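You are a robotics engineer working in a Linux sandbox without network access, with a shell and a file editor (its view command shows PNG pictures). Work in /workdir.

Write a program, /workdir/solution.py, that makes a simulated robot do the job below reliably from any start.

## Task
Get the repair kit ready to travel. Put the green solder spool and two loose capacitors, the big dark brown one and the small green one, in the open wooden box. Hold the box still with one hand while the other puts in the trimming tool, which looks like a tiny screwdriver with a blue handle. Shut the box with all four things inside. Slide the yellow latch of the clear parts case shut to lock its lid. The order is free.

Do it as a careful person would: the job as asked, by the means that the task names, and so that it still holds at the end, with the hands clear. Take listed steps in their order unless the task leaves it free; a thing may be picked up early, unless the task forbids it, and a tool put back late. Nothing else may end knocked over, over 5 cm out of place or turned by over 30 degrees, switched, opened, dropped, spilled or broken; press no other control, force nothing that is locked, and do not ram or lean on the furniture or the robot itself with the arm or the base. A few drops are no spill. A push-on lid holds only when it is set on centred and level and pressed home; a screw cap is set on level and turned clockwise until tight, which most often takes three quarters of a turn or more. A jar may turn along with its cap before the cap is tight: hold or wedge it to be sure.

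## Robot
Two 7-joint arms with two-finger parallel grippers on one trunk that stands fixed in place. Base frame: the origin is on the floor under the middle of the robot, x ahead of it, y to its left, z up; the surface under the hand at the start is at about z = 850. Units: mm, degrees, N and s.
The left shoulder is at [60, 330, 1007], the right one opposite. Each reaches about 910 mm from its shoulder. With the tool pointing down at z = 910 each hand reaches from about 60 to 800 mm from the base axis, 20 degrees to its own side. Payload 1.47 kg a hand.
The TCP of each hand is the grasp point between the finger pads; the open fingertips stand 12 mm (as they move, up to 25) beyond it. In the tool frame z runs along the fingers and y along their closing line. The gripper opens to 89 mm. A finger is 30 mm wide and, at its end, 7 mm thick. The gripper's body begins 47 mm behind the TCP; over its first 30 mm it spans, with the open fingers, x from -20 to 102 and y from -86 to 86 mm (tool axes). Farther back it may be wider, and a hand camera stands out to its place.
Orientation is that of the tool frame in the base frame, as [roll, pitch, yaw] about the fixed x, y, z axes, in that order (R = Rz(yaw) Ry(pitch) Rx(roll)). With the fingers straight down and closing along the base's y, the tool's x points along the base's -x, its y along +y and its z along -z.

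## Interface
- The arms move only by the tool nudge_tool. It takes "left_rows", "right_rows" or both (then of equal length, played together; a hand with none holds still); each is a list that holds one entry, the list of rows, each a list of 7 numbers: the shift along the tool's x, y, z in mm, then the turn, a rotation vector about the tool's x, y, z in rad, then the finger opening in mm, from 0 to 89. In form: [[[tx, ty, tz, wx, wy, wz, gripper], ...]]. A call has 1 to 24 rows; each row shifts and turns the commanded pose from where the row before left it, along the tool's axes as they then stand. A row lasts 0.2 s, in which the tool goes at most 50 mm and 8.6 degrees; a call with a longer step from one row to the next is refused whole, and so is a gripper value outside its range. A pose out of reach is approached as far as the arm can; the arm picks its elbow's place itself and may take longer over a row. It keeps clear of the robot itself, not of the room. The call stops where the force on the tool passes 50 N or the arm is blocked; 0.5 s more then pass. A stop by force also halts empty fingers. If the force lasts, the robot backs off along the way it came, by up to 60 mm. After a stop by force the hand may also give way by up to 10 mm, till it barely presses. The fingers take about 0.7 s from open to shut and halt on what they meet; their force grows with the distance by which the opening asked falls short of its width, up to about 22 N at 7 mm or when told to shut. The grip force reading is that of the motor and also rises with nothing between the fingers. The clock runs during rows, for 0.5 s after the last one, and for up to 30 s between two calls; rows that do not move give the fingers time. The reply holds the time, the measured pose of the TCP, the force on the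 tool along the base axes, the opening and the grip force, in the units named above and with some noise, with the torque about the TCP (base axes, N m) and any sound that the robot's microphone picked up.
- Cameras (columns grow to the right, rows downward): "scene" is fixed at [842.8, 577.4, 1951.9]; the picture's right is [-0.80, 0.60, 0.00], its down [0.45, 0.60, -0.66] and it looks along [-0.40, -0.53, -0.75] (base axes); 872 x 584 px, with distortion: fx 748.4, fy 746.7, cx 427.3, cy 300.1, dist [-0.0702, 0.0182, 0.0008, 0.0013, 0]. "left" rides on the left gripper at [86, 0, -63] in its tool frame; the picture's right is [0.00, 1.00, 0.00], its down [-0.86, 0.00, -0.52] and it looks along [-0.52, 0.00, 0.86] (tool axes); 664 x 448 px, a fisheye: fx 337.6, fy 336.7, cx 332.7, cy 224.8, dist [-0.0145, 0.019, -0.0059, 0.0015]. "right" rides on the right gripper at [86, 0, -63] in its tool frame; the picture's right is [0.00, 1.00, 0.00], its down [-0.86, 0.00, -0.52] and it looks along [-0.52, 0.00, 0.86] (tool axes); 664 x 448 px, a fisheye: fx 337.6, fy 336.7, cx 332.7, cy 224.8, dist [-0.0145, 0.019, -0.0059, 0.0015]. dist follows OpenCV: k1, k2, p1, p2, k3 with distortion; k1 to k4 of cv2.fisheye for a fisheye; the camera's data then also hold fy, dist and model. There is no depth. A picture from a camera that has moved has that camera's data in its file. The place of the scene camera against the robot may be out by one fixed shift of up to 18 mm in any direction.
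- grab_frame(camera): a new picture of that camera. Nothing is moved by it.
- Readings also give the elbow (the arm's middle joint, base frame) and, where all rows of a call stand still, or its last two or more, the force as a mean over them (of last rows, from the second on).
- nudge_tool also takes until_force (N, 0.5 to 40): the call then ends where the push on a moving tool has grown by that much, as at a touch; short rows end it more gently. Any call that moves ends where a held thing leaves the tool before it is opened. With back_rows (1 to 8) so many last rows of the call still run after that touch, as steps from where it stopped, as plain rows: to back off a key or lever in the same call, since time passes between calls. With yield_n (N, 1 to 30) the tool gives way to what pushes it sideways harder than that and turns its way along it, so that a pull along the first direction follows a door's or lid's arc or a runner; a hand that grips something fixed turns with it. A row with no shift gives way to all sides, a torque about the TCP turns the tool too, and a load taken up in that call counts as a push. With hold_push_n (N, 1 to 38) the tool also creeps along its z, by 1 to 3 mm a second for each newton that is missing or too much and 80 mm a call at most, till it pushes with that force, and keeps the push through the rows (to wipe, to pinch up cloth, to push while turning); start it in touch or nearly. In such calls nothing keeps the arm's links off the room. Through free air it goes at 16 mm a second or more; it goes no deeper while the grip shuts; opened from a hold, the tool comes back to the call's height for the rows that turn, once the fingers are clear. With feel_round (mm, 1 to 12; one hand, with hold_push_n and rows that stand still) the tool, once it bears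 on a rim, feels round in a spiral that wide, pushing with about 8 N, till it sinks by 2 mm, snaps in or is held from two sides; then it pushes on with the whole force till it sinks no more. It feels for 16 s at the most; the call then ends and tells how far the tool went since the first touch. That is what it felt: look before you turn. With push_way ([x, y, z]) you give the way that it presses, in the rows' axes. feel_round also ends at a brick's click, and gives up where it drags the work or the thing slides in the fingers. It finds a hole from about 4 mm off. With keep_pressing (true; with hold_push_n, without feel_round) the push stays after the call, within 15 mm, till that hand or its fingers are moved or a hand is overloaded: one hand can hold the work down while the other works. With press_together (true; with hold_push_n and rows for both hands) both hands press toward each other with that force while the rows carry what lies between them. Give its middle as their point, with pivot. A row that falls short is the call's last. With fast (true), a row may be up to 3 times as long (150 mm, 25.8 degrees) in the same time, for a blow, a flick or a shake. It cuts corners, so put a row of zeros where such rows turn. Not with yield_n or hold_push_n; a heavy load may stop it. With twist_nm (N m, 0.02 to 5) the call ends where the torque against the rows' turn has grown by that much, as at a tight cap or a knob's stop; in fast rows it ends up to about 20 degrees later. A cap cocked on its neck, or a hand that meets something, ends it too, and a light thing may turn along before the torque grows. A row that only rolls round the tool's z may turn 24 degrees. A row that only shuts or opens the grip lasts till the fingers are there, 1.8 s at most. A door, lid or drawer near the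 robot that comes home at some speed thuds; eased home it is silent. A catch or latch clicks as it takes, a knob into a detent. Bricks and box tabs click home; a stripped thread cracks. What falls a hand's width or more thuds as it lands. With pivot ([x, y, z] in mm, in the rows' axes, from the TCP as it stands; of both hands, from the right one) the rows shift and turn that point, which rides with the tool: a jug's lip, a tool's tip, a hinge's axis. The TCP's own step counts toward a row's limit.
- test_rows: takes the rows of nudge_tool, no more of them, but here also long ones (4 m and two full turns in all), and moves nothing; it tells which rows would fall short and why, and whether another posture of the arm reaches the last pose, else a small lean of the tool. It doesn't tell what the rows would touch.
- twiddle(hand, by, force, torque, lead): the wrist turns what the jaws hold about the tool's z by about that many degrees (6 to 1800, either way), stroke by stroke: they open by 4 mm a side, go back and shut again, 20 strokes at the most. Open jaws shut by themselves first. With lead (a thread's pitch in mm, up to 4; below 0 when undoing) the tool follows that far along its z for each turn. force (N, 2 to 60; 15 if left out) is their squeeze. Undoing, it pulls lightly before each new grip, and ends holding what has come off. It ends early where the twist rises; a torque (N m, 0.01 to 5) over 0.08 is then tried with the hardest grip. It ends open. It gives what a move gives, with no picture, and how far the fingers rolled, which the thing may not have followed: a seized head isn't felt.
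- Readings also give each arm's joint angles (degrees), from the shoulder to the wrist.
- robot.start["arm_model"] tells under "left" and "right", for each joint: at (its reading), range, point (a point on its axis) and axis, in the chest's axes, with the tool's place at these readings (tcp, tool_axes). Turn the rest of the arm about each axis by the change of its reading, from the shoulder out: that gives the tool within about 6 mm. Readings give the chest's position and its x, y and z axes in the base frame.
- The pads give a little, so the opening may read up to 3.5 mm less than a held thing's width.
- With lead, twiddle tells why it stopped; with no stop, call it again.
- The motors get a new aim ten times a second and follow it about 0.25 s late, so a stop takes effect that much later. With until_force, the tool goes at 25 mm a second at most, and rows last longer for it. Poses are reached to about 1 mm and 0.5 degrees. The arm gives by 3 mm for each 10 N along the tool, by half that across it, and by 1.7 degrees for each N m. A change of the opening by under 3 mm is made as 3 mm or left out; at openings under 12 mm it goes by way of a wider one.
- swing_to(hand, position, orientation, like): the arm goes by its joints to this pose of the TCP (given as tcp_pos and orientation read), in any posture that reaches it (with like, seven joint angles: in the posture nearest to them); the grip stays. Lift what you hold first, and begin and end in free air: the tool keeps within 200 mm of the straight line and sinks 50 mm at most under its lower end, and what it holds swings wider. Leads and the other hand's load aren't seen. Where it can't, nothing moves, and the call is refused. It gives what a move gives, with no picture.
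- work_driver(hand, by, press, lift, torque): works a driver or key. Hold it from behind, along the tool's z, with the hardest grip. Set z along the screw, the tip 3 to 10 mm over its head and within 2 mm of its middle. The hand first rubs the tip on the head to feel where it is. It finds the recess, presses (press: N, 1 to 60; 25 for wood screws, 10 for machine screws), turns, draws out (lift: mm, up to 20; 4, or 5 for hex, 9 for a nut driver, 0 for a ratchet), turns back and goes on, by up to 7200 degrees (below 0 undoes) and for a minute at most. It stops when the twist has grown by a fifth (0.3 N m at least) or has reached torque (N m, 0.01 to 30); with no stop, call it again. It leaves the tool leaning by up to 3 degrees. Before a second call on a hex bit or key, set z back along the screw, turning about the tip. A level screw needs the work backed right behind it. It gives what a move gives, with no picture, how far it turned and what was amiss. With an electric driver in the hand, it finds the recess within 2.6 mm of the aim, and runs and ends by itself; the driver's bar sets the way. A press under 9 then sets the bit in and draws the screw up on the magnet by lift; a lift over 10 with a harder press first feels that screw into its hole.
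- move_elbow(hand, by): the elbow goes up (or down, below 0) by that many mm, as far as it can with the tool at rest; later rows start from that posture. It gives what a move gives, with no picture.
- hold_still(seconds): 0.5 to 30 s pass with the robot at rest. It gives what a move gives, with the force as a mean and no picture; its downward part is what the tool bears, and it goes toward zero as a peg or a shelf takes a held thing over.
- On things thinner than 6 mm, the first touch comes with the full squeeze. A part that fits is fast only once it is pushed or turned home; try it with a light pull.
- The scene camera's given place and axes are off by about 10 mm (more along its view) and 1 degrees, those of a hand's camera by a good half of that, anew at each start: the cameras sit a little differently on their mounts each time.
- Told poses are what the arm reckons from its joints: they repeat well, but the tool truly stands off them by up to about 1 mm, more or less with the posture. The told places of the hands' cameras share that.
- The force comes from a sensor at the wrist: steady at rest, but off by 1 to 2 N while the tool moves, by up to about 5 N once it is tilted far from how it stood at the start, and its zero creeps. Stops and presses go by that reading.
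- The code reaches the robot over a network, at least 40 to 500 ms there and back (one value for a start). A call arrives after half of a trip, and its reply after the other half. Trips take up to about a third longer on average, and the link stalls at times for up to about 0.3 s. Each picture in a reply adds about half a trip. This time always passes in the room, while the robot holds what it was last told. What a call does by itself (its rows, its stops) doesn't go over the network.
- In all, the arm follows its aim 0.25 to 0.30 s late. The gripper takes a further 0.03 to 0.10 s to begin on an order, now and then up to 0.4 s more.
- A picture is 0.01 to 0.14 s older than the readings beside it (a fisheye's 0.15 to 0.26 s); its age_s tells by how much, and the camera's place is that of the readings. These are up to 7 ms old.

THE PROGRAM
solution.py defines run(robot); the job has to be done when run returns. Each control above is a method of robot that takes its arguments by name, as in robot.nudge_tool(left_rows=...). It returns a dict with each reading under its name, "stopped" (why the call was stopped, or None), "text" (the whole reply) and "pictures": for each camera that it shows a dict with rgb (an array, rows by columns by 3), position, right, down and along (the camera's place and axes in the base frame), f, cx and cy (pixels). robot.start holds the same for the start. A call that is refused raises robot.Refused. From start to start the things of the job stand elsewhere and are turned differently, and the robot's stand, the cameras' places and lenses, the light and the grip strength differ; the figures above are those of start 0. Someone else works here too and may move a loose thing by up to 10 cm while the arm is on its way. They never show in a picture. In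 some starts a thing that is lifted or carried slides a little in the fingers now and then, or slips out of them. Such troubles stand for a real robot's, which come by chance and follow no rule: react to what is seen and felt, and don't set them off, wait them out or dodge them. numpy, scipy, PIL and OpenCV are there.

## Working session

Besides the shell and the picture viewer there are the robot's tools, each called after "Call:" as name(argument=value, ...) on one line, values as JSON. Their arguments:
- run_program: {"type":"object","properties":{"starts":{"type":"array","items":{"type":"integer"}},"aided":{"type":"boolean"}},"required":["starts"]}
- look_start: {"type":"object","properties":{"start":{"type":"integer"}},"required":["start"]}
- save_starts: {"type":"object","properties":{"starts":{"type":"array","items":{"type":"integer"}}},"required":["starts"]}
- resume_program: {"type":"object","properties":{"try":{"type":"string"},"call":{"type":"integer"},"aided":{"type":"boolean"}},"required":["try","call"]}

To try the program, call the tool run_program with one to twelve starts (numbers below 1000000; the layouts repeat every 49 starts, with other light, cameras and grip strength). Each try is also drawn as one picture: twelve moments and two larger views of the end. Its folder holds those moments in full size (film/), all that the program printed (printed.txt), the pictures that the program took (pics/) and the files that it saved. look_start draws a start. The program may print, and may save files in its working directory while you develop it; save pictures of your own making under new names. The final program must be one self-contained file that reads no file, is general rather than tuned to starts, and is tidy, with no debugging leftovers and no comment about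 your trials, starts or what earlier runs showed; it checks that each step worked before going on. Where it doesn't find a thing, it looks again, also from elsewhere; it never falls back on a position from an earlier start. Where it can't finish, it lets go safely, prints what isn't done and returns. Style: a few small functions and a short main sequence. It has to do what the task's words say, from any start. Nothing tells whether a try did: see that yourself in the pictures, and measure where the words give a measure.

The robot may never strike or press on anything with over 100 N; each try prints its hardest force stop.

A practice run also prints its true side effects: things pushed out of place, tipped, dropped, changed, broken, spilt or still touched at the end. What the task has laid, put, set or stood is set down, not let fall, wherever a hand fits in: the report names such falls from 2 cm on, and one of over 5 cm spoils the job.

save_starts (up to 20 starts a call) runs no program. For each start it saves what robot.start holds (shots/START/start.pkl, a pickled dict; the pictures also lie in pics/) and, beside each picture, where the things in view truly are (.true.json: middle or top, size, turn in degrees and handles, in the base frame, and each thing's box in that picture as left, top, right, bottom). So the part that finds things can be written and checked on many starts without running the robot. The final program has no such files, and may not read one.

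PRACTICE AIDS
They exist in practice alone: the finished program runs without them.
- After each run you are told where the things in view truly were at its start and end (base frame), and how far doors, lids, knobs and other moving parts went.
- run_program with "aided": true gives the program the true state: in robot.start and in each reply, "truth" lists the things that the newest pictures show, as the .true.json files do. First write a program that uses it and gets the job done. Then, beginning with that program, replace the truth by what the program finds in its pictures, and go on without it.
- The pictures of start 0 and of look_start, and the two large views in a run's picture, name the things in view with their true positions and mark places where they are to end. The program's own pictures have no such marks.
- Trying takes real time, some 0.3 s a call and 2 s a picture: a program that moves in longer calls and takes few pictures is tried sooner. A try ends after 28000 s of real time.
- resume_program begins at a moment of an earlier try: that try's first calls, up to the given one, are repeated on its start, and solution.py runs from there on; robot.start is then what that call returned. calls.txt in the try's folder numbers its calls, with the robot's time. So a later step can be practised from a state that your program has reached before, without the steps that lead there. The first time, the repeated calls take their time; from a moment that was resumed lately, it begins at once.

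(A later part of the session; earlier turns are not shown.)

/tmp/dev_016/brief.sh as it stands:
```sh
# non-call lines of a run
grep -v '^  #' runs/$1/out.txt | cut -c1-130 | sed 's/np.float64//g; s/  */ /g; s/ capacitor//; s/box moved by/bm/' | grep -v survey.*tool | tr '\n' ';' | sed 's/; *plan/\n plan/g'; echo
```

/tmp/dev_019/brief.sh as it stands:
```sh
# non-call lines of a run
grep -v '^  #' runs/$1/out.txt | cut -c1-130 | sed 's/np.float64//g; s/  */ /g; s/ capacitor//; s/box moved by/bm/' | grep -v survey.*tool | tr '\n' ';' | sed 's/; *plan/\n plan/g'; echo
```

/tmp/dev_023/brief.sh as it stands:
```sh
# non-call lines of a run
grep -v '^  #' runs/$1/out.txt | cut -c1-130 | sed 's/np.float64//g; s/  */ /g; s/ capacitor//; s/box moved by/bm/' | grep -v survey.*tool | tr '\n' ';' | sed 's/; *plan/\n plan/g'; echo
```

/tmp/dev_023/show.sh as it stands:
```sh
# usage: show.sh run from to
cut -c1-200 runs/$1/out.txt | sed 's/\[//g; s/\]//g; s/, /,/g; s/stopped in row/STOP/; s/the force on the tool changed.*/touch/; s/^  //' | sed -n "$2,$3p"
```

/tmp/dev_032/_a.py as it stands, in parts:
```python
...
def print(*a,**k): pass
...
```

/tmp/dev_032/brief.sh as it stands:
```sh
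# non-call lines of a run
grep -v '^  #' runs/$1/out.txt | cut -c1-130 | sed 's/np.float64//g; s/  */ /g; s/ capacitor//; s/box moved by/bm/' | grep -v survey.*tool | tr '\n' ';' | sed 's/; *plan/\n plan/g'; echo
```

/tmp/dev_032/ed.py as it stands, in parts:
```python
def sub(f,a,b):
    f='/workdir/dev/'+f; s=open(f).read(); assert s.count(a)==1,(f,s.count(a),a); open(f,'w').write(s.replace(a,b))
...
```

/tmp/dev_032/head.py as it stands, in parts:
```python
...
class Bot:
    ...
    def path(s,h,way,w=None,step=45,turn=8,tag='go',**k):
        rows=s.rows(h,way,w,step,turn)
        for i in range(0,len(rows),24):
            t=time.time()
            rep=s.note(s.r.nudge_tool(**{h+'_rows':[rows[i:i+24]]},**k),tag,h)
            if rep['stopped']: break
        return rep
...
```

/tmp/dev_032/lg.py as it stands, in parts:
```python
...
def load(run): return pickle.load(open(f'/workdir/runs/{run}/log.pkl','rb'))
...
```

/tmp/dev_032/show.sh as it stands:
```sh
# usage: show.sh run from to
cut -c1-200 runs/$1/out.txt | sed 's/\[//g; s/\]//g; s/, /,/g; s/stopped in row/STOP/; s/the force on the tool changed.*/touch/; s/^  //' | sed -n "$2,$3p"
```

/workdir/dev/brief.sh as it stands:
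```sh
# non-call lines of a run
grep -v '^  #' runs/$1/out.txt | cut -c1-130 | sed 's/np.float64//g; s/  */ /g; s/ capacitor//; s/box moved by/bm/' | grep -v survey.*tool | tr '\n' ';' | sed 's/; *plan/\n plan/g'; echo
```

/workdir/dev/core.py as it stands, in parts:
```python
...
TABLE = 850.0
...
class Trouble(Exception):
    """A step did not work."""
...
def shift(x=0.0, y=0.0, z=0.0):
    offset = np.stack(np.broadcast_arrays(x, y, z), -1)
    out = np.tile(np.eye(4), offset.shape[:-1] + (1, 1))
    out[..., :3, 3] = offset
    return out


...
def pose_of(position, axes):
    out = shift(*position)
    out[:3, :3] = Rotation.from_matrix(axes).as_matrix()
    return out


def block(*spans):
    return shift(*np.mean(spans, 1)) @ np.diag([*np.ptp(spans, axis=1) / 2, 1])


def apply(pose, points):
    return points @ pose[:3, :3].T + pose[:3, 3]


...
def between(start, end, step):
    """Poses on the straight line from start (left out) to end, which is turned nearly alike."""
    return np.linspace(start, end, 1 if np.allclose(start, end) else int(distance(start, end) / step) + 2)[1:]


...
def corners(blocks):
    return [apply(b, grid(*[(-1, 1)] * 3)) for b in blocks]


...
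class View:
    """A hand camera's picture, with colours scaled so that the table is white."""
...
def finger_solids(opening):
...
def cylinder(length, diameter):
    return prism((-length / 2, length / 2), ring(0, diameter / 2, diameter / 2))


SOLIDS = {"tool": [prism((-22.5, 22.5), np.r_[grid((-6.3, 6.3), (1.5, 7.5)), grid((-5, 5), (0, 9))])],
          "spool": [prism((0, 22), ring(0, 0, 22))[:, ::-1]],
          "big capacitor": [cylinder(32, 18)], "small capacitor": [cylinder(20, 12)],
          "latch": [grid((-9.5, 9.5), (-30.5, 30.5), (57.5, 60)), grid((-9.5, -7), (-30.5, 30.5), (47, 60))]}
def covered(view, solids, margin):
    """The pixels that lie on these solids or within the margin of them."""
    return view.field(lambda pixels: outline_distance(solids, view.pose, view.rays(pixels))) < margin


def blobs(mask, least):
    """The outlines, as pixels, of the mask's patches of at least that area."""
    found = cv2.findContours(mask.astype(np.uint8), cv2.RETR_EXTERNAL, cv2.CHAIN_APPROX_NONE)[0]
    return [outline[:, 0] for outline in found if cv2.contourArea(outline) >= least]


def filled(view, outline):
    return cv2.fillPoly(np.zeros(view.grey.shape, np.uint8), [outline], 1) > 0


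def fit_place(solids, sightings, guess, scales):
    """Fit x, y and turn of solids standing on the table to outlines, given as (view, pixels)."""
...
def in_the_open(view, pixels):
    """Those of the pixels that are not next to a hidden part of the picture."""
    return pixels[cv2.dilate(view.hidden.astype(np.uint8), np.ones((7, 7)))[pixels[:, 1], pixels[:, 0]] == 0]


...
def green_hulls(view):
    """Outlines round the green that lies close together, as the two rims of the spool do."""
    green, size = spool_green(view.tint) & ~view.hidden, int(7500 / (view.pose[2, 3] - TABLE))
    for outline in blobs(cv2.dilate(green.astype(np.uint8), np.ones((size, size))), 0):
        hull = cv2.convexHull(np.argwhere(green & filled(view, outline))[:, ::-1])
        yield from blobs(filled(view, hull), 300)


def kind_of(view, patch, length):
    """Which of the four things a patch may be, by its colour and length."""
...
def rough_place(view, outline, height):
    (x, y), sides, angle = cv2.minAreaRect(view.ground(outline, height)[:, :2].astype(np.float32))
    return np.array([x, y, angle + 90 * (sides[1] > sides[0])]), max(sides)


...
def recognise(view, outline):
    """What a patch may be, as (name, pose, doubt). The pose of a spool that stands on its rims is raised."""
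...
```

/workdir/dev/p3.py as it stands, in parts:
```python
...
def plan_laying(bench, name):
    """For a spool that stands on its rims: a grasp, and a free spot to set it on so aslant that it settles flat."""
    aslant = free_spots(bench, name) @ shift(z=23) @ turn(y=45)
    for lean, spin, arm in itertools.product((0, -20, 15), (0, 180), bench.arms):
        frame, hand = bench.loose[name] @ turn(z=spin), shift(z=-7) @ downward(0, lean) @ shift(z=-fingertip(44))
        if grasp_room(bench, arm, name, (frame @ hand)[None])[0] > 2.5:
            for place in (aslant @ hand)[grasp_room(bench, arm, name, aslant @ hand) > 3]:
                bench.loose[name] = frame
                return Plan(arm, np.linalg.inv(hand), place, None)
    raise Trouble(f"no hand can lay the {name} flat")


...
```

Call:
run_program(starts=[2,3,5,7,9,14,17,20], aided=true)

```text
start 2: the program ran to its end; ended at 507 s after 178 calls; force stops 0; side effects: none; picture: runs/041_start2/film.png
truly, at the start (base frame, mm): solder spool middle [231.0, -98.0, 861.0], turned 161.0 degrees; wooden box top [251.0, 193.0, 860.0], turned 137.0 degrees; 4700 microfarad radial capacitor middle [204.0, 70.0, 859.0], turned -71.0 degrees; wooden box middle [251.0, 193.0, 873.0], turned 137.0 degrees; 470 microfarad 50 volt radial capacitor middle [261.0, -205.0, 856.0], turned 104.0 degrees; trimming tool middle [291.0, 29.0, 854.0], turned 74.0 degrees; wooden box lid middle [298.0, 150.0, 942.0], turned to 105.0 degrees (shut 0.0, open 105.0); case latch middle [574.0, -249.0, 907.0], slid to 0.0 (shut 12.0, open 0.0); 1000 microfarad axial capacitor middle [450.0, -84.0, 857.0], turned -14.0 degrees; 1000 microfarad axial capacitor middle [473.0, -119.0, 857.0], turned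 -26.0 degrees; 1000 microfarad axial capacitor middle [425.0, -48.0, 857.0], turned -27.0 degrees; 1000 microfarad axial capacitor middle [448.0, -64.0, 858.0], turned -14.0 degrees; 1000 microfarad axial capacitor middle [476.0, -104.0, 860.0], turned 157.0 degrees; 1000 microfarad axial capacitor middle [492.0, -135.0, 860.0], turned 46.0 degrees; 1000 microfarad axial capacitor middle [474.0, -75.0, 857.0], turned -25.0 degrees; 1000 microfarad axial capacitor middle [439.0, -28.0, 857.0], turned -160.0 degrees
truly, at the end (base frame, mm): solder spool middle [274.0, 199.0, 871.0], turned -124.0 degrees; wooden box top [251.0, 193.0, 860.0], turned 137.0 degrees; 4700 microfarad radial capacitor middle [204.0, 70.0, 859.0], turned -71.0 degrees; wooden box middle [251.0, 193.0, 873.0], turned 137.0 degrees; 470 microfarad 50 volt radial capacitor middle [261.0, -205.0, 856.0], turned 104.0 degrees; trimming tool middle [291.0, 29.0, 854.0], turned 74.0 degrees; wooden box lid middle [298.0, 150.0, 942.0], turned to 105.0 degrees (shut 0.0, open 105.0); case latch middle [574.0, -249.0, 907.0], slid to 0.0 (shut 12.0, open 0.0)
truly, parts that move: wooden box lid turns from 0 (shut) to 105 (open) degrees: 105 at the start, 105 to 105 on the way, 105 at the end; case latch slides from 12 (shut) to 0 (open) mm: 0 at the start, 0 to 0 on the way, 0 at the end; parts scale tare button slides from 0 (shut) to 2 (open) mm: -0 at the start, -0 to -0 on the way, -0 at the end; tester cover turns from 0 (shut) to 100 (open) degrees: -0 at the start, -0 to -0 on the way, -0 at the end; tester switch slides from 0 (shut) to 14 (open) mm: 0 at the start, 0 to 0 on the way, 0 at the end; tester start key slides from 0 (shut) to 2 (open) mm: -0 at the start, -0 to -0 on the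 way, -0 at the end; tester dial turns from 0 (shut) to 120 (open) degrees: 0 at the start, 0 to 0 on the way, 0 at the end
pack: slipped
pack: no hand can lay the spool flat
RESULT True
cpu 178 calls 179

start 3: the program ran to its end; ended at 760 s after 266 calls; force stops 0; side effects: grey cap was pushed out of place; grey cap was pushed out of place; grey cap was pushed out of place; grey cap was pushed out of place; solder spool was let fall 4 cm into its place; picture: runs/041_start3/film.png
truly, at the start (base frame, mm): solder spool middle [377.0, 29.0, 861.0], turned -87.0 degrees; wooden box top [343.0, 208.0, 860.0], turned 8.0 degrees; 4700 microfarad radial capacitor middle [435.0, -274.0, 859.0], turned -26.0 degrees; wooden box middle [343.0, 208.0, 873.0], turned 8.0 degrees; 470 microfarad 50 volt radial capacitor middle [502.0, -254.0, 856.0], turned 45.0 degrees; trimming tool middle [486.0, -198.0, 854.0], turned 24.0 degrees; wooden box lid middle [280.0, 199.0, 942.0], turned to 105.0 degrees (shut 0.0, open 105.0); case latch middle [674.0, -249.0, 907.0], slid to 0.0 (shut 12.0, open 0.0); empty label core middle [400.0, -360.0, 863.0], turned -90.0 degrees; 680 microfarad radial capacitor middle [551.0, -340.0, 856.0], turned -95.0 degrees; 680 microfarad radial capacitor middle [547.0, -361.0, 856.0], turned 121.0 degrees; 680 microfarad radial capacitor middle [561.0, -347.0, 858.0], turned 98.0 degrees; 680 microfarad radial capacitor middle [567.0, -332.0, 856.0], turned -82.0 degrees; 1000 microfarad axial capacitor middle [528.0, -15.0, 862.0], turned 22.0 degrees; 680 microfarad radial capacitor middle [572.0, -377.0, 859.0], turned 94.0 degrees; 680 microfarad radial capacitor middle [576.0, -351.0, 856.0], turned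 97.0 degrees
truly, at the end (base frame, mm): solder spool middle [611.0, -42.0, 872.0], turned -124.0 degrees; wooden box top [343.0, 208.0, 860.0], turned 8.0 degrees; 4700 microfarad radial capacitor middle [435.0, -274.0, 859.0], turned -26.0 degrees; wooden box middle [343.0, 208.0, 873.0], turned 8.0 degrees; 470 microfarad 50 volt radial capacitor middle [502.0, -254.0, 856.0], turned 45.0 degrees; trimming tool middle [486.0, -198.0, 854.0], turned 24.0 degrees; wooden box lid middle [280.0, 199.0, 942.0], turned to 105.0 degrees (shut 0.0, open 105.0); case latch middle [674.0, -249.0, 907.0], slid to 0.0 (shut 12.0, open 0.0)
truly, parts that move: wooden box lid turns from 0 (shut) to 105 (open) degrees: 105 at the start, 105 to 105 on the way, 105 at the end; case latch slides from 12 (shut) to 0 (open) mm: 0 at the start, 0 to 0 on the way, 0 at the end; tester switch slides from 0 (shut) to 14 (open) mm: 0 at the start, 0 to 0 on the way, 0 at the end; tester start key slides from 0 (shut) to 2 (open) mm: -0 at the start, -0 to -0 on the way, -0 at the end; tester dial turns from 0 (shut) to 120 (open) degrees: 0 at the start, 0 to 0 on the way, 0 at the end; tester cover turns from 0 (shut) to 100 (open) degrees: -0 at the start, -0 to -0 on the way, -0 at the end
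pack: no hand can lay the spool flat
pack: no hand can lay the spool flat
pack: no hand can lay the spool flat
pack: no hand can lay the spool flat
pack: no hand can lay the spool flat
pack: no hand can lay the spool flat
RESULT False
cpu 341 calls 267

start 5: the program ran to its end; ended at 229 s after 111 calls; force stops 0; side effects: grey cap was pushed out of place; grey cap was pushed out of place; grey cap was pushed out of place; picture: runs/041_start5/film.png
truly, at the start (base frame, mm): solder spool middle [317.0, -132.0, 861.0], turned -15.0 degrees; wooden box top [306.0, 13.0, 860.0], turned -13.0 degrees; 4700 microfarad radial capacitor middle [271.0, 138.0, 859.0], turned -110.0 degrees; wooden box middle [306.0, 13.0, 873.0], turned -13.0 degrees; 470 microfarad 50 volt radial capacitor middle [277.0, -282.0, 856.0], turned -170.0 degrees; trimming tool middle [430.0, -362.0, 854.0], turned -127.0 degrees; wooden box lid middle [244.0, 27.0, 942.0], turned to 105.0 degrees (shut 0.0, open 105.0); case latch middle [624.0, -249.0, 907.0], slid to 0.0 (shut 12.0, open 0.0); 1000 microfarad axial capacitor middle [478.0, -15.0, 862.0], turned 22.0 degrees; 1000 microfarad axial capacitor middle [510.0, 3.0, 858.0], turned 33.0 degrees; 1000 microfarad axial capacitor middle [489.0, -28.0, 857.0], turned -160.0 degrees; 1000 microfarad axial capacitor middle [475.0, -48.0, 857.0], turned -27.0 degrees; 1000 microfarad axial capacitor middle [521.0, -11.0, 857.0], turned 30.0 degrees; 1000 microfarad axial capacitor middle [511.0, -38.0, 857.0], turned 44.0 degrees; 1000 microfarad axial capacitor middle [542.0, 26.0, 860.0], turned 29.0 degrees; 1000 microfarad axial capacitor middle [545.0, 0.0, 858.0], turned -20.0 degrees
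truly, at the end (base frame, mm): solder spool middle [298.0, 34.0, 871.0], turned 157.0 degrees; wooden box top [306.0, 13.0, 860.0], turned -13.0 degrees; 4700 microfarad radial capacitor middle [271.0, 138.0, 859.0], turned -110.0 degrees; wooden box middle [306.0, 13.0, 873.0], turned -13.0 degrees; 470 microfarad 50 volt radial capacitor middle [277.0, -282.0, 856.0], turned -170.0 degrees; trimming tool middle [430.0, -362.0, 854.0], turned -127.0 degrees; wooden box lid middle [244.0, 27.0, 942.0], turned to 105.0 degrees (shut 0.0, open 105.0); case latch middle [624.0, -249.0, 907.0], slid to 0.0 (shut 12.0, open 0.0)
truly, parts that move: wooden box lid turns from 0 (shut) to 105 (open) degrees: 105 at the start, 105 to 105 on the way, 105 at the end; case latch slides from 12 (shut) to 0 (open) mm: 0 at the start, 0 to 0 on the way, 0 at the end; tester switch slides from 0 (shut) to 14 (open) mm: 0 at the start, 0 to 0 on the way, 0 at the end
pack: slipped
RESULT True
cpu 34 calls 112

start 7: the program ran to its end; ended at 227 s after 112 calls; force stops 0; side effects: none; picture: runs/041_start7/film.png
truly, at the start (base frame, mm): solder spool middle [406.0, -175.0, 861.0], turned 110.0 degrees; wooden box top [353.0, 33.0, 860.0], turned 58.0 degrees; 4700 microfarad radial capacitor middle [424.0, -110.0, 859.0], turned -77.0 degrees; wooden box middle [353.0, 33.0, 873.0], turned 58.0 degrees; 470 microfarad 50 volt radial capacitor middle [245.0, -382.0, 856.0], turned 13.0 degrees; trimming tool middle [344.0, -269.0, 854.0], turned -24.0 degrees; wooden box lid middle [319.0, -21.0, 942.0], turned to 105.0 degrees (shut 0.0, open 105.0); case latch middle [624.0, -299.0, 907.0], slid to 0.0 (shut 12.0, open 0.0); 1000 microfarad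 axial capacitor middle [510.0, -47.0, 858.0], turned 33.0 degrees; 1000 microfarad axial capacitor middle [478.0, -65.0, 862.0], turned 22.0 degrees; 1000 microfarad axial capacitor middle [542.0, -24.0, 860.0], turned 29.0 degrees; 1000 microfarad axial capacitor middle [521.0, -61.0, 857.0], turned 30.0 degrees; 1000 microfarad axial capacitor middle [489.0, -78.0, 857.0], turned -160.0 degrees; 1000 microfarad axial capacitor middle [545.0, -50.0, 858.0], turned -20.0 degrees; 1000 microfarad axial capacitor middle [534.0, -72.0, 857.0], turned -146.0 degrees; 1000 microfarad axial capacitor middle [571.0, -36.0, 858.0], turned 23.0 degrees
truly, at the end (base frame, mm): solder spool middle [362.0, 13.0, 871.0], turned 123.0 degrees; wooden box top [353.0, 33.0, 860.0], turned 58.0 degrees; 4700 microfarad radial capacitor middle [424.0, -110.0, 859.0], turned -77.0 degrees; wooden box middle [353.0, 33.0, 873.0], turned 58.0 degrees; 470 microfarad 50 volt radial capacitor middle [245.0, -382.0, 856.0], turned 13.0 degrees; trimming tool middle [344.0, -269.0, 854.0], turned -24.0 degrees; wooden box lid middle [319.0, -21.0, 942.0], turned to 105.0 degrees (shut 0.0, open 105.0); case latch middle [624.0, -299.0, 907.0], slid to 0.0 (shut 12.0, open 0.0)
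truly, parts that move: wooden box lid turns from 0 (shut) to 105 (open) degrees: 105 at the start, 105 to 105 on the way, 105 at the end; case latch slides from 12 (shut) to 0 (open) mm: 0 at the start, 0 to 0 on the way, 0 at the end; tester switch slides from 0 (shut) to 14 (open) mm: 0 at the start, 0 to 0 on the way, 0 at the end; tester start key slides from 0 (shut) to 2 (open) mm: -0 at the start, -0 to -0 on the way, -0 at the end; tester dial turns from 0 (shut) to 120 (open) degrees: 0 at the start, 0 to 0 on the way, 0 at the end
pack: slipped
RESULT True
cpu 33 calls 113

start 9: the program ran to its end; ended at 485 s after 159 calls; force stops 0; side effects: none; picture: runs/041_start9/film.png
truly, at the start (base frame, mm): solder spool middle [453.0, -161.0, 861.0], turned 82.0 degrees; wooden box top [393.0, 18.0, 860.0], turned -168.0 degrees; 4700 microfarad radial capacitor middle [350.0, -166.0, 859.0], turned -1.0 degrees; wooden box middle [393.0, 18.0, 873.0], turned -168.0 degrees; 470 microfarad 50 volt radial capacitor middle [496.0, -301.0, 856.0], turned -76.0 degrees; trimming tool middle [378.0, -294.0, 854.0], turned 116.0 degrees; wooden box lid middle [456.0, 31.0, 942.0], turned to 105.0 degrees (shut 0.0, open 105.0); case latch middle [674.0, -299.0, 907.0], slid to 0.0 (shut 12.0, open 0.0); 1000 microfarad axial capacitor middle [528.0, -65.0, 862.0], turned 22.0 degrees; 1000 microfarad axial capacitor middle [560.0, -47.0, 858.0], turned 33.0 degrees; 1000 microfarad axial capacitor middle [539.0, -78.0, 857.0], turned -160.0 degrees; 1000 microfarad axial capacitor middle [525.0, -98.0, 857.0], turned -27.0 degrees; 1000 microfarad axial capacitor middle [571.0, -61.0, 857.0], turned 30.0 degrees; 1000 microfarad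 axial capacitor middle [592.0, -24.0, 860.0], turned 29.0 degrees; 1000 microfarad axial capacitor middle [561.0, -88.0, 857.0], turned 44.0 degrees; 1000 microfarad axial capacitor middle [595.0, -50.0, 858.0], turned -20.0 degrees
truly, at the end (base frame, mm): solder spool middle [397.0, 7.0, 871.0], turned 142.0 degrees; wooden box top [393.0, 18.0, 860.0], turned -168.0 degrees; 4700 microfarad radial capacitor middle [350.0, -166.0, 859.0], turned -1.0 degrees; wooden box middle [393.0, 18.0, 873.0], turned -168.0 degrees; 470 microfarad 50 volt radial capacitor middle [496.0, -301.0, 856.0], turned -76.0 degrees; trimming tool middle [364.0, -304.0, 854.0], turned 140.0 degrees; wooden box lid middle [456.0, 31.0, 942.0], turned to 105.0 degrees (shut 0.0, open 105.0); case latch middle [674.0, -299.0, 907.0], slid to 0.0 (shut 12.0, open 0.0)
truly, parts that move: wooden box lid turns from 0 (shut) to 105 (open) degrees: 105 at the start, 105 to 105 on the way, 105 at the end; case latch slides from 12 (shut) to 0 (open) mm: 0 at the start, 0 to 0 on the way, 0 at the end; tester switch slides from 0 (shut) to 14 (open) mm: 0 at the start, 0 to 0 on the way, 0 at the end; tester start key slides from 0 (shut) to 2 (open) mm: -0 at the start, -0 to -0 on the way, -0 at the end; tester dial turns from 0 (shut) to 120 (open) degrees: 0 at the start, 0 to 0 on the way, 0 at the end; tester cover turns from 0 (shut) to 100 (open) degrees: -0 at the start, -0 to -0 on the way, -0 at the end
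pack: slipped
pack: the right hand did not get there (stopped in row 11 (right hand): the held thing left the tool; the commanded pose is now the measured one)
RESULT True
cpu 236 calls 160

start 14: the program ran to its end; ended at 199 s after 101 calls; force stops 0; side effects: none; picture: runs/041_start14/film.png
truly, at the start (base frame, mm): solder spool middle [328.0, -191.0, 861.0], turned 151.0 degrees; wooden box top [327.0, 221.0, 860.0], turned -72.0 degrees; 4700 microfarad radial capacitor middle [193.0, 89.0, 859.0], turned 42.0 degrees; wooden box middle [327.0, 221.0, 873.0], turned -72.0 degrees; 470 microfarad 50 volt radial capacitor middle [350.0, -63.0, 856.0], turned 22.0 degrees; trimming tool middle [181.0, -24.0, 854.0], turned -73.0 degrees; wooden box lid middle [307.0, 282.0, 942.0], turned to 105.0 degrees (shut 0.0, open 105.0); case latch middle [574.0, -199.0, 907.0], slid to 0.0 (shut 12.0, open 0.0); 680 microfarad radial capacitor middle [529.0, -314.0, 856.0], turned 48.0 degrees; 680 microfarad radial capacitor middle [518.0, -354.0, 856.0], turned -118.0 degrees; 680 microfarad radial capacitor middle [505.0, -310.0, 859.0], turned 128.0 degrees; 680 microfarad radial capacitor middle [491.0, -312.0, 860.0], turned 128.0 degrees; 680 microfarad radial capacitor middle [527.0, -289.0, 856.0], turned 80.0 degrees; 680 microfarad radial capacitor middle [494.0, -344.0, 856.0], turned -142.0 degrees; 680 microfarad radial capacitor middle [484.0, -325.0, 860.0], turned 96.0 degrees; 680 microfarad radial capacitor middle [517.0, -279.0, 856.0], turned 80.0 degrees
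truly, at the end (base frame, mm): solder spool middle [341.0, 239.0, 871.0], turned -169.0 degrees; wooden box top [328.0, 221.0, 860.0], turned -72.0 degrees; 4700 microfarad radial capacitor middle [193.0, 89.0, 859.0], turned 42.0 degrees; wooden box middle [328.0, 221.0, 873.0], turned -72.0 degrees; wooden box lid middle [307.0, 281.0, 942.0], turned to 105.0 degrees (shut 0.0, open 105.0); case latch middle [574.0, -199.0, 907.0], slid to 0.0 (shut 12.0, open 0.0); tester cover middle [464.0, 672.0, 920.0], turned to -0.0 degrees (shut 0.0, open 100.0); tester start key middle [458.0, 585.0, 902.0], slid to -0.0 (shut 0.0, open 2.0)
truly, parts that move: wooden box lid turns from 0 (shut) to 105 (open) degrees: 105 at the start, 105 to 105 on the way, 105 at the end; case latch slides from 12 (shut) to 0 (open) mm: 0 at the start, 0 to 0 on the way, 0 at the end; tester cover turns from 0 (shut) to 100 (open) degrees: -0 at the start, -0 to -0 on the way, -0 at the end; parts scale tare button slides from 0 (shut) to 2 (open) mm: -0 at the start, -0 to -0 on the way, -0 at the end; tester start key slides from 0 (shut) to 2 (open) mm: -0 at the start, -0 to -0 on the way, -0 at the end; alcohol pump dish slides from 0 (shut) to 7 (open) mm: -0 at the start, -0 to -0 on the way, -0 at the end
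pack: slipped
RESULT True
cpu 31 calls 102

start 17: the program ran to its end; ended at 186 s after 82 calls; force stops 0; side effects: none; picture: runs/041_start17/film.png
truly, at the start (base frame, mm): solder spool middle [449.0, -66.0, 861.0], turned 78.0 degrees; wooden box top [379.0, 375.0, 860.0], turned -120.0 degrees; 4700 microfarad radial capacitor middle [389.0, 44.0, 859.0], turned 147.0 degrees; wooden box middle [379.0, 375.0, 873.0], turned -120.0 degrees; 470 microfarad 50 volt radial capacitor middle [403.0, -29.0, 856.0], turned 88.0 degrees; trimming tool middle [341.0, -217.0, 854.0], turned 95.0 degrees; wooden box lid middle [411.0, 431.0, 942.0], turned to 105.0 degrees (shut 0.0, open 105.0); case latch middle [674.0, -199.0, 907.0], slid to 0.0 (shut 12.0, open 0.0); 1000 microfarad axial capacitor middle [525.0, 2.0, 857.0], turned -27.0 degrees; 1000 microfarad axial capacitor middle [550.0, -34.0, 857.0], turned -14.0 degrees; 1000 microfarad axial capacitor middle [548.0, -14.0, 858.0], turned -14.0 degrees; 1000 microfarad axial capacitor middle [528.0, 35.0, 862.0], turned 22.0 degrees; 1000 microfarad axial capacitor middle [539.0, 22.0, 857.0], turned -160.0 degrees; 1000 microfarad axial capacitor middle [573.0, -69.0, 857.0], turned -26.0 degrees; 1000 microfarad axial capacitor middle [576.0, -54.0, 860.0], turned 157.0 degrees; 1000 microfarad axial capacitor middle [561.0, 12.0, 857.0], turned 44.0 degrees
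truly, at the end (base frame, mm): solder spool middle [371.0, 395.0, 871.0], turned 1.0 degrees; wooden box top [379.0, 375.0, 860.0], turned -120.0 degrees; 4700 microfarad radial capacitor middle [389.0, 44.0, 859.0], turned 147.0 degrees; wooden box middle [379.0, 375.0, 873.0], turned -120.0 degrees; 470 microfarad 50 volt radial capacitor middle [403.0, -29.0, 856.0], turned 88.0 degrees; trimming tool middle [341.0, -217.0, 854.0], turned 95.0 degrees; wooden box lid middle [411.0, 431.0, 942.0], turned to 105.0 degrees (shut 0.0, open 105.0); case latch middle [674.0, -199.0, 907.0], slid to 0.0 (shut 12.0, open 0.0)
truly, parts that move: wooden box lid turns from 0 (shut) to 105 (open) degrees: 105 at the start, 105 to 105 on the way, 105 at the end; case latch slides from 12 (shut) to 0 (open) mm: 0 at the start, 0 to 0 on the way, 0 at the end; tester switch slides from 0 (shut) to 14 (open) mm: 0 at the start, 0 to 0 on the way, 0 at the end; tester dial turns from 0 (shut) to 120 (open) degrees: 0 at the start, 0 to 0 on the way, 0 at the end; tester cover turns from 0 (shut) to 100 (open) degrees: -0 at the start, -0 to -0 on the way, -0 at the end
pack: no free way for the left hand
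RESULT True
cpu 33 calls 83

start 20: the program ran to its end; ended at 171 s after 83 calls; force stops 0; side effects: none; picture: runs/041_start20/film.png
truly, at the start (base frame, mm): solder spool middle [437.0, 7.0, 861.0], turned 5.0 degrees; wooden box top [328.0, 135.0, 860.0], turned -81.0 degrees; 4700 microfarad radial capacitor middle [273.0, -47.0, 859.0], turned 115.0 degrees; wooden box middle [328.0, 135.0, 873.0], turned -81.0 degrees; 470 microfarad 50 volt radial capacitor middle [400.0, -98.0, 856.0], turned -42.0 degrees; trimming tool middle [280.0, -189.0, 854.0], turned 94.0 degrees; wooden box lid middle [318.0, 198.0, 942.0], turned to 105.0 degrees (shut 0.0, open 105.0); case latch middle [674.0, -249.0, 907.0], slid to 0.0 (shut 12.0, open 0.0); empty label core middle [400.0, -360.0, 863.0], turned -90.0 degrees; 1000 microfarad axial capacitor middle [525.0, -48.0, 857.0], turned -27.0 degrees; 1000 microfarad axial capacitor middle [550.0, -84.0, 857.0], turned -14.0 degrees; 1000 microfarad axial capacitor middle [573.0, -119.0, 857.0], turned -26.0 degrees; 1000 microfarad axial capacitor middle [548.0, -64.0, 858.0], turned -14.0 degrees; film capacitor middle [586.0, -194.0, 854.0], turned -136.0 degrees; 680 microfarad radial capacitor middle [551.0, -340.0, 856.0], turned -95.0 degrees; 1000 microfarad axial capacitor middle [576.0, -104.0, 860.0], turned 157.0 degrees
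truly, at the end (base frame, mm): solder spool middle [307.0, 144.0, 871.0], turned -36.0 degrees; wooden box top [328.0, 135.0, 860.0], turned -81.0 degrees; 4700 microfarad radial capacitor middle [273.0, -47.0, 859.0], turned 115.0 degrees; wooden box middle [328.0, 135.0, 873.0], turned -81.0 degrees; 470 microfarad 50 volt radial capacitor middle [400.0, -98.0, 856.0], turned -42.0 degrees; trimming tool middle [280.0, -189.0, 854.0], turned 94.0 degrees; wooden box lid middle [318.0, 198.0, 942.0], turned to 105.0 degrees (shut 0.0, open 105.0); case latch middle [674.0, -249.0, 907.0], slid to 0.0 (shut 12.0, open 0.0)
truly, parts that move: wooden box lid turns from 0 (shut) to 105 (open) degrees: 105 at the start, 105 to 105 on the way, 105 at the end; case latch slides from 12 (shut) to 0 (open) mm: 0 at the start, 0 to 0 on the way, 0 at the end; tester switch slides from 0 (shut) to 14 (open) mm: 0 at the start, 0 to 0 on the way, 0 at the end
pack: no free way for the left hand
RESULT True
cpu 34 calls 84
```

```bash
cd /workdir; for s in 2 3 5 7 9 14; do echo "== $s"; sh dev/brief.sh 041_start$s | cut -c1-700; done
```

```text
== 2
 survey 160 (0.92, 387) {'spo': (232.0, -97.0, 19), 'too': (286.0, 12.0, 72), 'sma': (262.0, -209.0, 101), 'big': (204.0, 73.0, 1
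 plan spool left True [ 0. 0. -57.] [-14. -19. 19.] None; seen spool [231.3 -97.7 850. ] 109 off 0.8 0 doubt 0.025 ; route 18 900.0 0.0 0.45; DROP [566. -8. 912.] [([567.0, -10.0, 876.0], 0)];pack: slipped; survey 160 (0.91, 388) {'spo': (578.0, -1.0, 44), 'too': (286.0, 12.0, 73), 'sma': (262.0, -209.0, 103), 'big': (204.0, 74.0, 10
 plan spool right True [ 0. 0. -57.] [-13. -16. 13.] None; seen spool [564. -11.8 872. ] -120 off 28.0 0 doubt 0.081 ;pack: no hand can lay the spool flat; survey 160 (0.92, 1047) {'spo': (573.0, -8.0, 32), 'too': (286.0, 11.0, 73), 'big': (203.0, 74.0, 109), 'sma': (262.0, -209.0, 1; hemmed spool
 plan spool right False [ 0. -0. -57.] [413. 118. 850.] None; seen spool [558.7 -19.8 850. ] -118 off 18.2 0 doubt 0.079 
 plan spool right False [ 0. -0. -57.] [404. 123. 850.] None; seen spool [557.2 -2.2 850. ] 152 off 17.7 0 doubt 0.072 
 plan spool right False [ 0. -0. -57.] [411. 118. 850.] None; seen spool [566.8 -22.5 850. ] -88 off 22.5 0 doubt 0.084 
 plan spool right False [ 0. -0. -57.] [412. 117. 850.] None; seen spool [554.9 -13.8 850. ] -148 off 14.8 0 doubt 0.08 ; route 18 900.0 0.0 0.45
 plan spool left True [ 0. 0. -57.] [-13. -19. 20.] None; seen spool [415.8 106.9 850. ] 143 off 10.6 0 doubt 0.024 ; route 18 900.0 140.0 0.2; bm [ 0.1 -0.2] -0.3 (0.95, 205); down spool [-13.7 -19.1 26.6] 180;RESULT True;cpu 178 calls 179;
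== 3
 survey 260 (0.95, 426) {'spo': (375.0, 29.0, 27), 'too': (469.0, -205.0, 23), 'big': (431.0, -272.0, 155), 'sma': (499.0, -256.0
 plan spool left True [ 0. -0. -57.] [-13. 19. 19.] None; seen spool [376.2 29.9 850. ] 132 off 1.8 0 doubt 0.025 ; route 18 900.0 0.0 0.45; DROP [598. -16. 912.] [([608.0, -23.0, 876.0], 0)];pack: slipped; survey 260 (0.95, 420) {'spo': (620.0, -14.0, 37), 'too': (469.0, -205.0, 23), 'big': (431.0, -272.0, 154), 'sma': (499.0, -256.; hemmed spool
 plan spool right False [ 0. -0. -57.] [355. -5. 850.] None; seen spool [598. -21.9 850. ] 172 off 23.8 0 doubt 0.076 
 plan spool right False [ 0. 0. -57.] [362. -2. 850.] None; seen spool [604. -30.4 850. ] -128 off 10.5 0 doubt 0.074 ;pack: the right hand did not get there (stopped in row 5 (right hand): the held thing left the tool; the commanded pose is now the; survey 258 (0.93, 1219) {'spo': (613.0, -41.0, 148), 'big': (431.0, -272.0, 154), 'too': (469.0, -205.0, 24), 'sma': (499.0, -25;pack: no hand can lay the spool flat; survey 260 (0.95, 452) {'spo': (613.0, -42.0, 144), 'too': (469.0, -206.0, 23), 'big': (431.0, -272.0, 154), 'sma': (499.0, -256;pack: no hand can lay the spool flat; survey 260 (0.95, 421) {'spo': (613.0, -41.0, -34), 'too': (469.0, -205.0, 24), 'big': (431.0, -272.0, 155), 'sma':
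== 5
 survey 210 (0.93, 633) {'spo': (316.0, -133.0, 67), 'big': (272.0, 141.0, 71), 'sma': (281.0, -282.0, 10), 'too': (441.0, -348.0
 plan spool right True [ 0. -0. -57.] [-13. 19. 19.] None; seen spool [ 318. -130.7 850. ] -143 off 3.4 0 doubt 0.027 ; route 18 900.0 0.0 0.45; DROP [622. -64. 912.] [([620.0, -67.0, 876.0], 2)];pack: slipped; survey 210 (0.93, 632) {'spo': (634.0, -60.0, 27), 'big': (272.0, 142.0, 70), 'sma': (282.0, -282.0, 8), 'too': (442.0, -348.0, ; hemmed spool
 plan spool right False [ 0. -0. -57.] [478. 128. 850.] None; seen spool [621.3 -78.2 850. ] -78 off 22.5 0 doubt 0.104 
 plan spool right False [ 0. -0. -57.] [ 380. -173. 850.] None; seen spool [609.9 -62.8 850. ] 177 off 19.1 0 doubt 0.083 
 plan spool right False [ 0. 0. -57.] [474. 127. 850.] None; seen spool [617.6 -55.2 850. ] 117 off 10.8 0 doubt 0.089 ; route 18 900.0 0.0 0.45
 plan spool left True [ 0. -0. -57.] [-12. 19. 22.] None; seen spool [470.4 138.1 850. ] 157 off 11.6 0 doubt 0.029 ; route 18 900.0 0.0 0.45; bm [-2.6 0. ] 0.0 (0.89, 179); down spool [-11.7 18.8 10.9] -178;RESULT True;cpu 34 calls 112;
== 7
 survey 210 (0.92, 580) {'spo': (406.0, -177.0, 75), 'too': (328.0, -262.0, -23), 'big': (423.0, -110.0, 102), 'sma': (243.0, -38
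 plan spool right True [ 0. 0. -57.] [-13. 19. 19.] None; seen spool [ 406. -177.7 850. ] -150 off 0.4 0 doubt 0.033 ; route 18 900.0 0.0 0.45; DROP [510. -56. 912.] [([511.0, -55.0, 876.0], 0)];pack: slipped; survey 210 (0.92, 582) {'spo': (521.0, -49.0, 45), 'too': (328.0, -262.0, -24), 'sma': (243.0, -384.0, 12), 'big': (423.0, -108.; hemmed spool
 plan spool right False [ 0. -0. -57.] [ 307. -126. 850.] None; seen spool [507.5 -71.2 850. ] -105 off 26.3 0 doubt 0.086 
 plan spool right False [ 0. 0. -57.] [ 308. -128. 850.] None; seen spool [498.9 -58.9 850. ] -165 off 15.0 0 doubt 0.079 
 plan spool right False [ 0. 0. -57.] [ 293. -114. 850.] None; seen spool [506.9 -68.8 850. ] -120 off 12.7 0 doubt 0.082 ; route 18 900.0 -70.0 0.2
 plan spool left True [ 0. 0. -57.] [-13. -19. 20.] None; seen spool [ 298.3 -125.7 850. ] 96 off 13.1 0 doubt 0.023 ; route 18 900.0 140.0 0.2; bm [0.6 0.6] -0.4 (0.95, 204); down spool [-14. -19.3 13.7] -179;RESULT True;cpu 33 calls 113;
== 9
 survey 258 (0.97, 850) {'spo': (452.0, -161.0, 32), 'big': (345.0, -166.0, 0), 'too': (385.0, -310.0, 116), 'sma': (494.0, -297.
 plan spool right True [ 0. -0. -57.] [-13. 19. 19.] None; seen spool [ 450.7 -160.3 850. ] -163 off 1.4 0 doubt 0.025 ; route 18 900.0 70.0 0.45; DROP [590. -72. 912.] [([591.0, -74.0, 876.0], 0)];pack: slipped; survey 258 (0.98, 852) {'spo': (601.0, -68.0, 30), 'big': (345.0, -166.0, 177), 'too': (385.0, -310.0, 116), 'sma': (494.0, -298; hemmed spool
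 plan spool right False [ 0. -0. -57.] [332. 186. 850.] None; seen spool [583.9 -62.5 850. ] 120 off 18.3 0 doubt 0.081 
 plan spool right False [ 0. 0. -57.] [347. 191. 850.] None; seen spool [579.6 -78.6 850. ] -150 off 16.6 0 doubt 0.076 
 plan spool right False [ 0. 0. -57.] [355. 192. 850.] None; seen spool [581.9 -65.1 850. ] 150 off 13.7 0 doubt 0.073 ; route 18 900.0 -210.0 0.0;pack: the right hand did not get there (stopped in row 11 (right hand): the held thing left the tool; the commanded pose is now th; survey 258 (0.97, 1888) {'spo': (397.0, -286.0, 71), 'big': (345.0, -166.0, -1), 'sma': (494.0, -297.0, 104), 'too': (378.0, -31
 plan spool left True [-10. -0. -56.] [-2. 12. 23.] None; seen spool [ 396.9 -286.4 850. ] 56 off 0.5 0 doubt 0.031 ; route 18 900.0 0.0 0.45; bm [-1.3 -0.2] -0.3 (0.94, 200); down spool [-1.6 12.2 10.7] 152;RESULT True;cpu 236 calls 160;
== 14
 survey 160 (0.97, 572) {'spo': (328.0, -192.0, 75), 'sma': (347.0, -66.0, 24), 'big': (192.0, 86.0, 42), 'too': (177.0, -8.0, -7
 plan spool left True [ 0. 0. -57.] [-13. 19. 19.] None; seen spool [ 329.2 -190.8 850. ] 120 off 1.3 0 doubt 0.027 ; route 18 900.0 0.0 0.45; DROP [ 526. -152. 912.] [([519.0, -132.0, 866.0], 13)];pack: slipped; survey 160 (0.95, 570) {'spo': (522.0, -131.0, 46), 'sma': (347.0, -66.0, 24), 'big': (192.0, 87.0, 41), 'too': (178.0, -8.0, -7; hemmed spool
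 plan spool right False [ 0. 0. -57.] [291. 28. 850.] None; seen spool [ 514.6 -132.3 850. ] 151 off 7.8 0 doubt 0.065 ; route 18 900.0 0.0 0.45
 plan spool left True [ 0. 0. -57.] [-12. 19. 22.] None; seen spool [291.1 31.6 850. ] 126 off 3.2 0 doubt 0.027 ; route 18 900.0 0.0 0.45; bm [0.1 0.3] 0.1 (0.98, 190); down spool [-11.7 19.9 11.3] -179;RESULT True;cpu 31 calls 102;
```

```bash
cd /workdir; sed -n 118,240p dev/p1b.py; sh dev/show.sh 041_start5 1 200 | grep -n -A14 "seen spool  617" | cut -c1-150; sh dev/show.sh 041_start5 1 200 | grep -B7 DROP | cut -c1-150
```

```text
def green_hulls(view):
    """Outlines round the green that lies close together, as the two rims of the spool do."""
    green, size = spool_green(view.tint) & ~view.hidden, int(7500 / (view.pose[2, 3] - TABLE))
    for outline in blobs(cv2.dilate(green.astype(np.uint8), np.ones((size, size))), 0):
        hull = cv2.convexHull(np.argwhere(green & filled(view, outline))[:, ::-1])
        yield from blobs(filled(view, hull), 300)


def kind_of(view, patch, length):
    """Which of the four things a patch may be, by its colour and length."""
    red, green, blue = view.tint[patch].T
    if np.median(blue - green) > 0.14 and np.median(view.grey[patch]) < 0.45 and 38 < length < 65:
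        return "tool"
    if spool_green(view.tint[patch]).mean() > 0.05 and 38 < length < 90:
        return "spool"
    if np.percentile(red - green, 25) < -0.035 and np.median(blue - green) < 0.03:
        return "small capacitor" if 14 < length < 45 else None
    brown, sheen = np.percentile([red - green, blue - green], 80, axis=1)
    return "big capacitor" if brown > 0.022 and sheen > max(-0.03, 0.04 - brown) and 26 < length < 68 else None


def rough_place(view, outline, height):
    (x, y), sides, angle = cv2.minAreaRect(view.ground(outline, height)[:, :2].astype(np.float32))
    return np.array([x, y, angle + 90 * (sides[1] > sides[0])]), max(sides)


def toward_tip(views, pose):
    """Turn the trimming tool's pose so that its x points along the thin shaft, in all pictures that show it there."""
    def ridge(view, side):
        strip = apply(pose, grid(side * np.arange(27, 57), np.arange(-8, 8.1, 0.5), (4.5,))).reshape(30, -1, 3)
        profile = np.median(sample(np.where(view.hidden, np.nan, np.log(view.grey)), view.pixels(strip)), 0)
        steps = [[profile - np.roll(profile, by) for by in (-width, 0, width)] for width in (3, 6)]
        return min(abs(np.median(steps, 1))[:, 6:-6].max(), 0.15)

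    handle = apply(pose, grid((-14, 14), (0,), (6,)))
    views = [view for view in views if (sample(view.tint[..., 2] - view.tint[..., 1], view.pixels(handle)) > 0.1).all()]
    vote = np.nansum([ridge(view, 1) - ridge(view, -1) for view in views])
    toward_tip.n = round(float(vote), 2), len(views) #D
    return pose if vote >= 0 else pose @ turn(z=180)


def pieces(view, outline):
    """The outlines of the parts of a patch that hang together only by narrow necks."""
    patch = filled(view, outline)
    scale = np.linalg.norm(view.ground(outline, 9) - view.pose[:3, 3], axis=1).min() / view.lens["f"]
    depth = scale * cv2.distanceTransform(patch.astype(np.uint8), cv2.DIST_L2, 5)
    for neck in (4, 6.5):
        for core in blobs(depth > neck, 4):
            apart = scale * cv2.distanceTransform((~filled(view, core)).astype(np.uint8), cv2.DIST_L2, 5)
            yield from blobs(patch & (apart < 1.3 * neck), 60)


def recognise(view, outline):
    """What a patch may be, as (name, pose, doubt). The pose of a spool that stands on its rims is raised."""
    guess, length = rough_place(view, outline, 9)
    if length > 90 or guess[0] > 750 or abs(guess[1]) > 550:
        return
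    patch = filled(view, cv2.convexHull(outline))
    name, outline = kind_of(view, patch, length), blobs(patch, 0)[0]
    seen = in_the_open(view, outline)
    unseen = 1 - len(seen) / len(outline)
    if name is None or unseen > 0.65:
        return
    on_rims = [([cylinder(22, 44)], 22, spin) for spin in (0, 60, 120) if name == "spool" and unseen < 0.3]
    for solids, rise, spin in [(SOLIDS[name], 0, 0), *on_rims]:
        pose, misfit, swell = fit_place(solids, [(view, seen)], guess + (0, 0, spin), (3, 1))
        error = (misfit.mean() + abs(swell) / 2) / np.sqrt(patch.sum()) + 0.008 * bool(rise)
        if error < 0.1:
            yield name, shift(z=rise) @ pose, error + 0.15 * unseen


def standing(pose):
    return pose[2, 3] > TABLE + 11


def find_things(view):
    """The things that lie on the table: name -> (pose, doubt)."""
    found = [(name, pose, doubt + 0.01) for hull in green_hulls(view)
             for name, pose, doubt in recognise(view, hull) if name == "spool"]
    for outline in blobs(standing_out(view), 60):
        found += (whole := list(recognise(view, outline)))
        if all(doubt > 0.05 for _, _, doubt in whole):
            found += [sighting for piece in pieces(view, outline) for sighting in recognise(view, piece)]
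    return {name: (pose, doubt) for name, pose, doubt in sorted(found, key=lambda sighting: -sighting[2])}


def table_edge(views):
    """The x at which the pale table begins."""
    xs = np.arange(60, 340, 2)
    points = grid(xs, np.arange(-450, 451, 10), (TABLE,)).reshape(len(xs), -1, 3)
    grey = np.hstack([sample(np.where(view.hidden, np.nan, view.grey), view.pixels(points)) for view in views])
    dark = (grey < 0.55).sum(1) > (grey >= 0.55).sum(1)
    return xs[dark].max(initial=xs[0])


def find_latch(view):
    """The pose of the yellow latch, with x the way that it slides shut, or None."""
    red, green, blue = view.tint.transpose(2, 0, 1)
    yellow = (green - blue > 0.13) & (red - blue > 0.26) & (view.grey > 0.15) & ~view.hidden
    for outline in sorted(blobs(yellow, 150), key=cv2.contourArea, reverse=True):
        guess, length = rough_place(view, outline, 57)
        if 52 < length < 80 and 350 < guess[0] < 850 and abs(guess[1]) < 520:
            guess[2] = guess[2] % 180 - 90
            pose, misfit, swell = fit_place(SOLIDS["latch"], [(view, outline)], guess, (3, 1))
            find_latch.n = np.median(misfit), swell #D
            if np.median(misfit) < 1.5 and abs(swell) < 2.5:
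                return pose
    return None
route 18 900.0 0.0 0.45
# 31 74 put_in>travel r 621.6,-64.6,938.4 F -0.1,0.3,-0.7 w 43.6 q 29,31,-5,79,2,70,-12 
# 32 76 put_in>touch r 621.6,-64.6,901.1 F 0.3,0.1,-1.1 w 43.6 q 29,33,-5,83,2,64,-12 
# 33 78 put_in>grip r 621.7,-64.5,900.9 F 0.4,0.2,0.0 w 53.2 q 29,33,-5,83,2,64,-12 
# 35 80 pack>put_in r 621.2,-64.6,941.0 F 0.5,0.1,-0.8 w 53.2 q 29,31,-5,79,2,70,-12 
# 36 81 put_in>grip r 621.3,-64.4,941.3 F 0.2,0.0,-0.6 w 0.0 q 29,31,-5,79,2,70,-12 
# 37 pack>put_in grab_frame scene 
DROP 622. -64. 912. (620.0,-67.0,876.0,2)
```

```bash
cd /workdir/dev; python3 - <<'E'
from ed import *
between('p1b.py','def recognise(view, outline):','def find_things','''def recognise(view, outline):
    """What a patch may be, as (name, pose, doubt). The pose of a spool on its rims or on a heap is raised."""
    guess, length = rough_place(view, outline, 9)
    if length > 90 or guess[0] > 750 or abs(guess[1]) > 550:
        return
    patch = filled(view, cv2.convexHull(outline))
    name, outline = kind_of(view, patch, length), blobs(patch, 0)[0]
    seen = in_the_open(view, outline)
    unseen = 1 - len(seen) / len(outline)
    if name is None or unseen > 0.65:
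        return
    shapes = [(SOLIDS[name], 0, 0, 0)]
    if name == "spool" and unseen < 0.3:
        shapes += [([cylinder(22, 44)], 22, spin, 0.008) for spin in (0, 60, 120)]
        shapes += [([solid + (0, 0, 14) for solid in SOLIDS[name]], 14, 0, 0.02)]
    for solids, rise, spin, rarity in shapes:
        pose, misfit, swell = fit_place(solids, [(view, seen)], guess + (0, 0, spin), (3, 1))
        error = (misfit.mean() + abs(swell) / 2) / np.sqrt(patch.sum()) + rarity
        if error < 0.1:
            yield name, shift(z=rise) @ pose, error + 0.15 * unseen


def standing(pose):
    return pose[2, 3] > TABLE + 18


''')
sub('p3.py','''    """For a spool that stands on its rims: a grasp, and a free spot to set it on so aslant that it settles flat."""
''','''    """For a spool on its rims: a grasp, and a free spot to set it on so aslant that it settles flat; or None."""
''')
sub('p3.py','''    raise Trouble(f"no hand can lay the {name} flat")
''','''    return None
''')
E
sh mk.sh; grep -n '"spool":' p1*.py; cat > /tmp/t_h.py <<'E'
import sys,pickle,glob; sys.path.insert(0,'/workdir/dev')
from core import *
from multiprocessing import Pool
def one(d):
    log=pickle.load(open(d+'/log.pkl','rb')); out=[]
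    for i,(n,k,r) in enumerate(log):
        if n=='grab_frame' and k['camera']!='scene':
            c=k['camera']; v=View(r['pictures'][c]); z=r[c+'_tcp_pos'][2]
            tool=pose_of(np.array(r[c+'_tcp_pos'],float),Rotation.from_euler('xyz',r[c+'_orientation'],True).as_matrix())
            own=finger_solids(r[c+'_width'])+corners(np.r_[[block((-24,24),(-53,53),(-120,-47))]])
            v.hidden|=covered(v,[apply(tool,s) for s in own],3)
            f=[(p,e) for h in green_hulls(v) for nm,p,e in recognise(v,h) if nm=='spool']
            if f:
                best={}
                for p,e in sorted(f,key=lambda x:-x[1]): best[round(p[2,3]-TABLE)]=(round(e,3),*p[:2,3].round().tolist())
                out.append((i,round(z),best))
    return d,out
if __name__=='__main__':
    for d,out in Pool(6).map(one,sys.argv[1:]):
        print(d)
        for o in out:
            if o[1]<1000 and len(sys.argv)<9: print('  ',o)
        if len(sys.argv)>=9: print('  n',len(out),'raised',[o for o in out if 14 in o[2] and min(o[2],key=lambda k:o[2][k])==14])
E
cd /workdir; python3 /tmp/t_h.py runs/041_start{2,3,5,7,9,14} runs/040_start47 2>&1 | sed 's/np.float64//g' | cut -c1-130
```

```text
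p1b.py:20:          "spool": [prism((0, 22), ring(0, 0, 22))[:, ::-1]],
multiprocessing.pool.RemoteTraceback: 
"""
Traceback (most recent call last):
  File "/tmp/t_h.py", line 8, in one
    c=k['camera']; v=View(r['pictures'][c]); z=r[c+'_tcp_pos'][2]
                                               ~^^^^^^^^^^^^^^
KeyError: 'left_tcp_pos'
"""

The above exception was the direct cause of the following exception:

Traceback (most recent call last):
  File "/tmp/t_h.py", line 19, in <module>
    for d,out in Pool(6).map(one,sys.argv[1:]):
                 ~~~~~~~~~~~^^^^^^^^^^^^^^^^^^
KeyError: 'left_tcp_pos'
```

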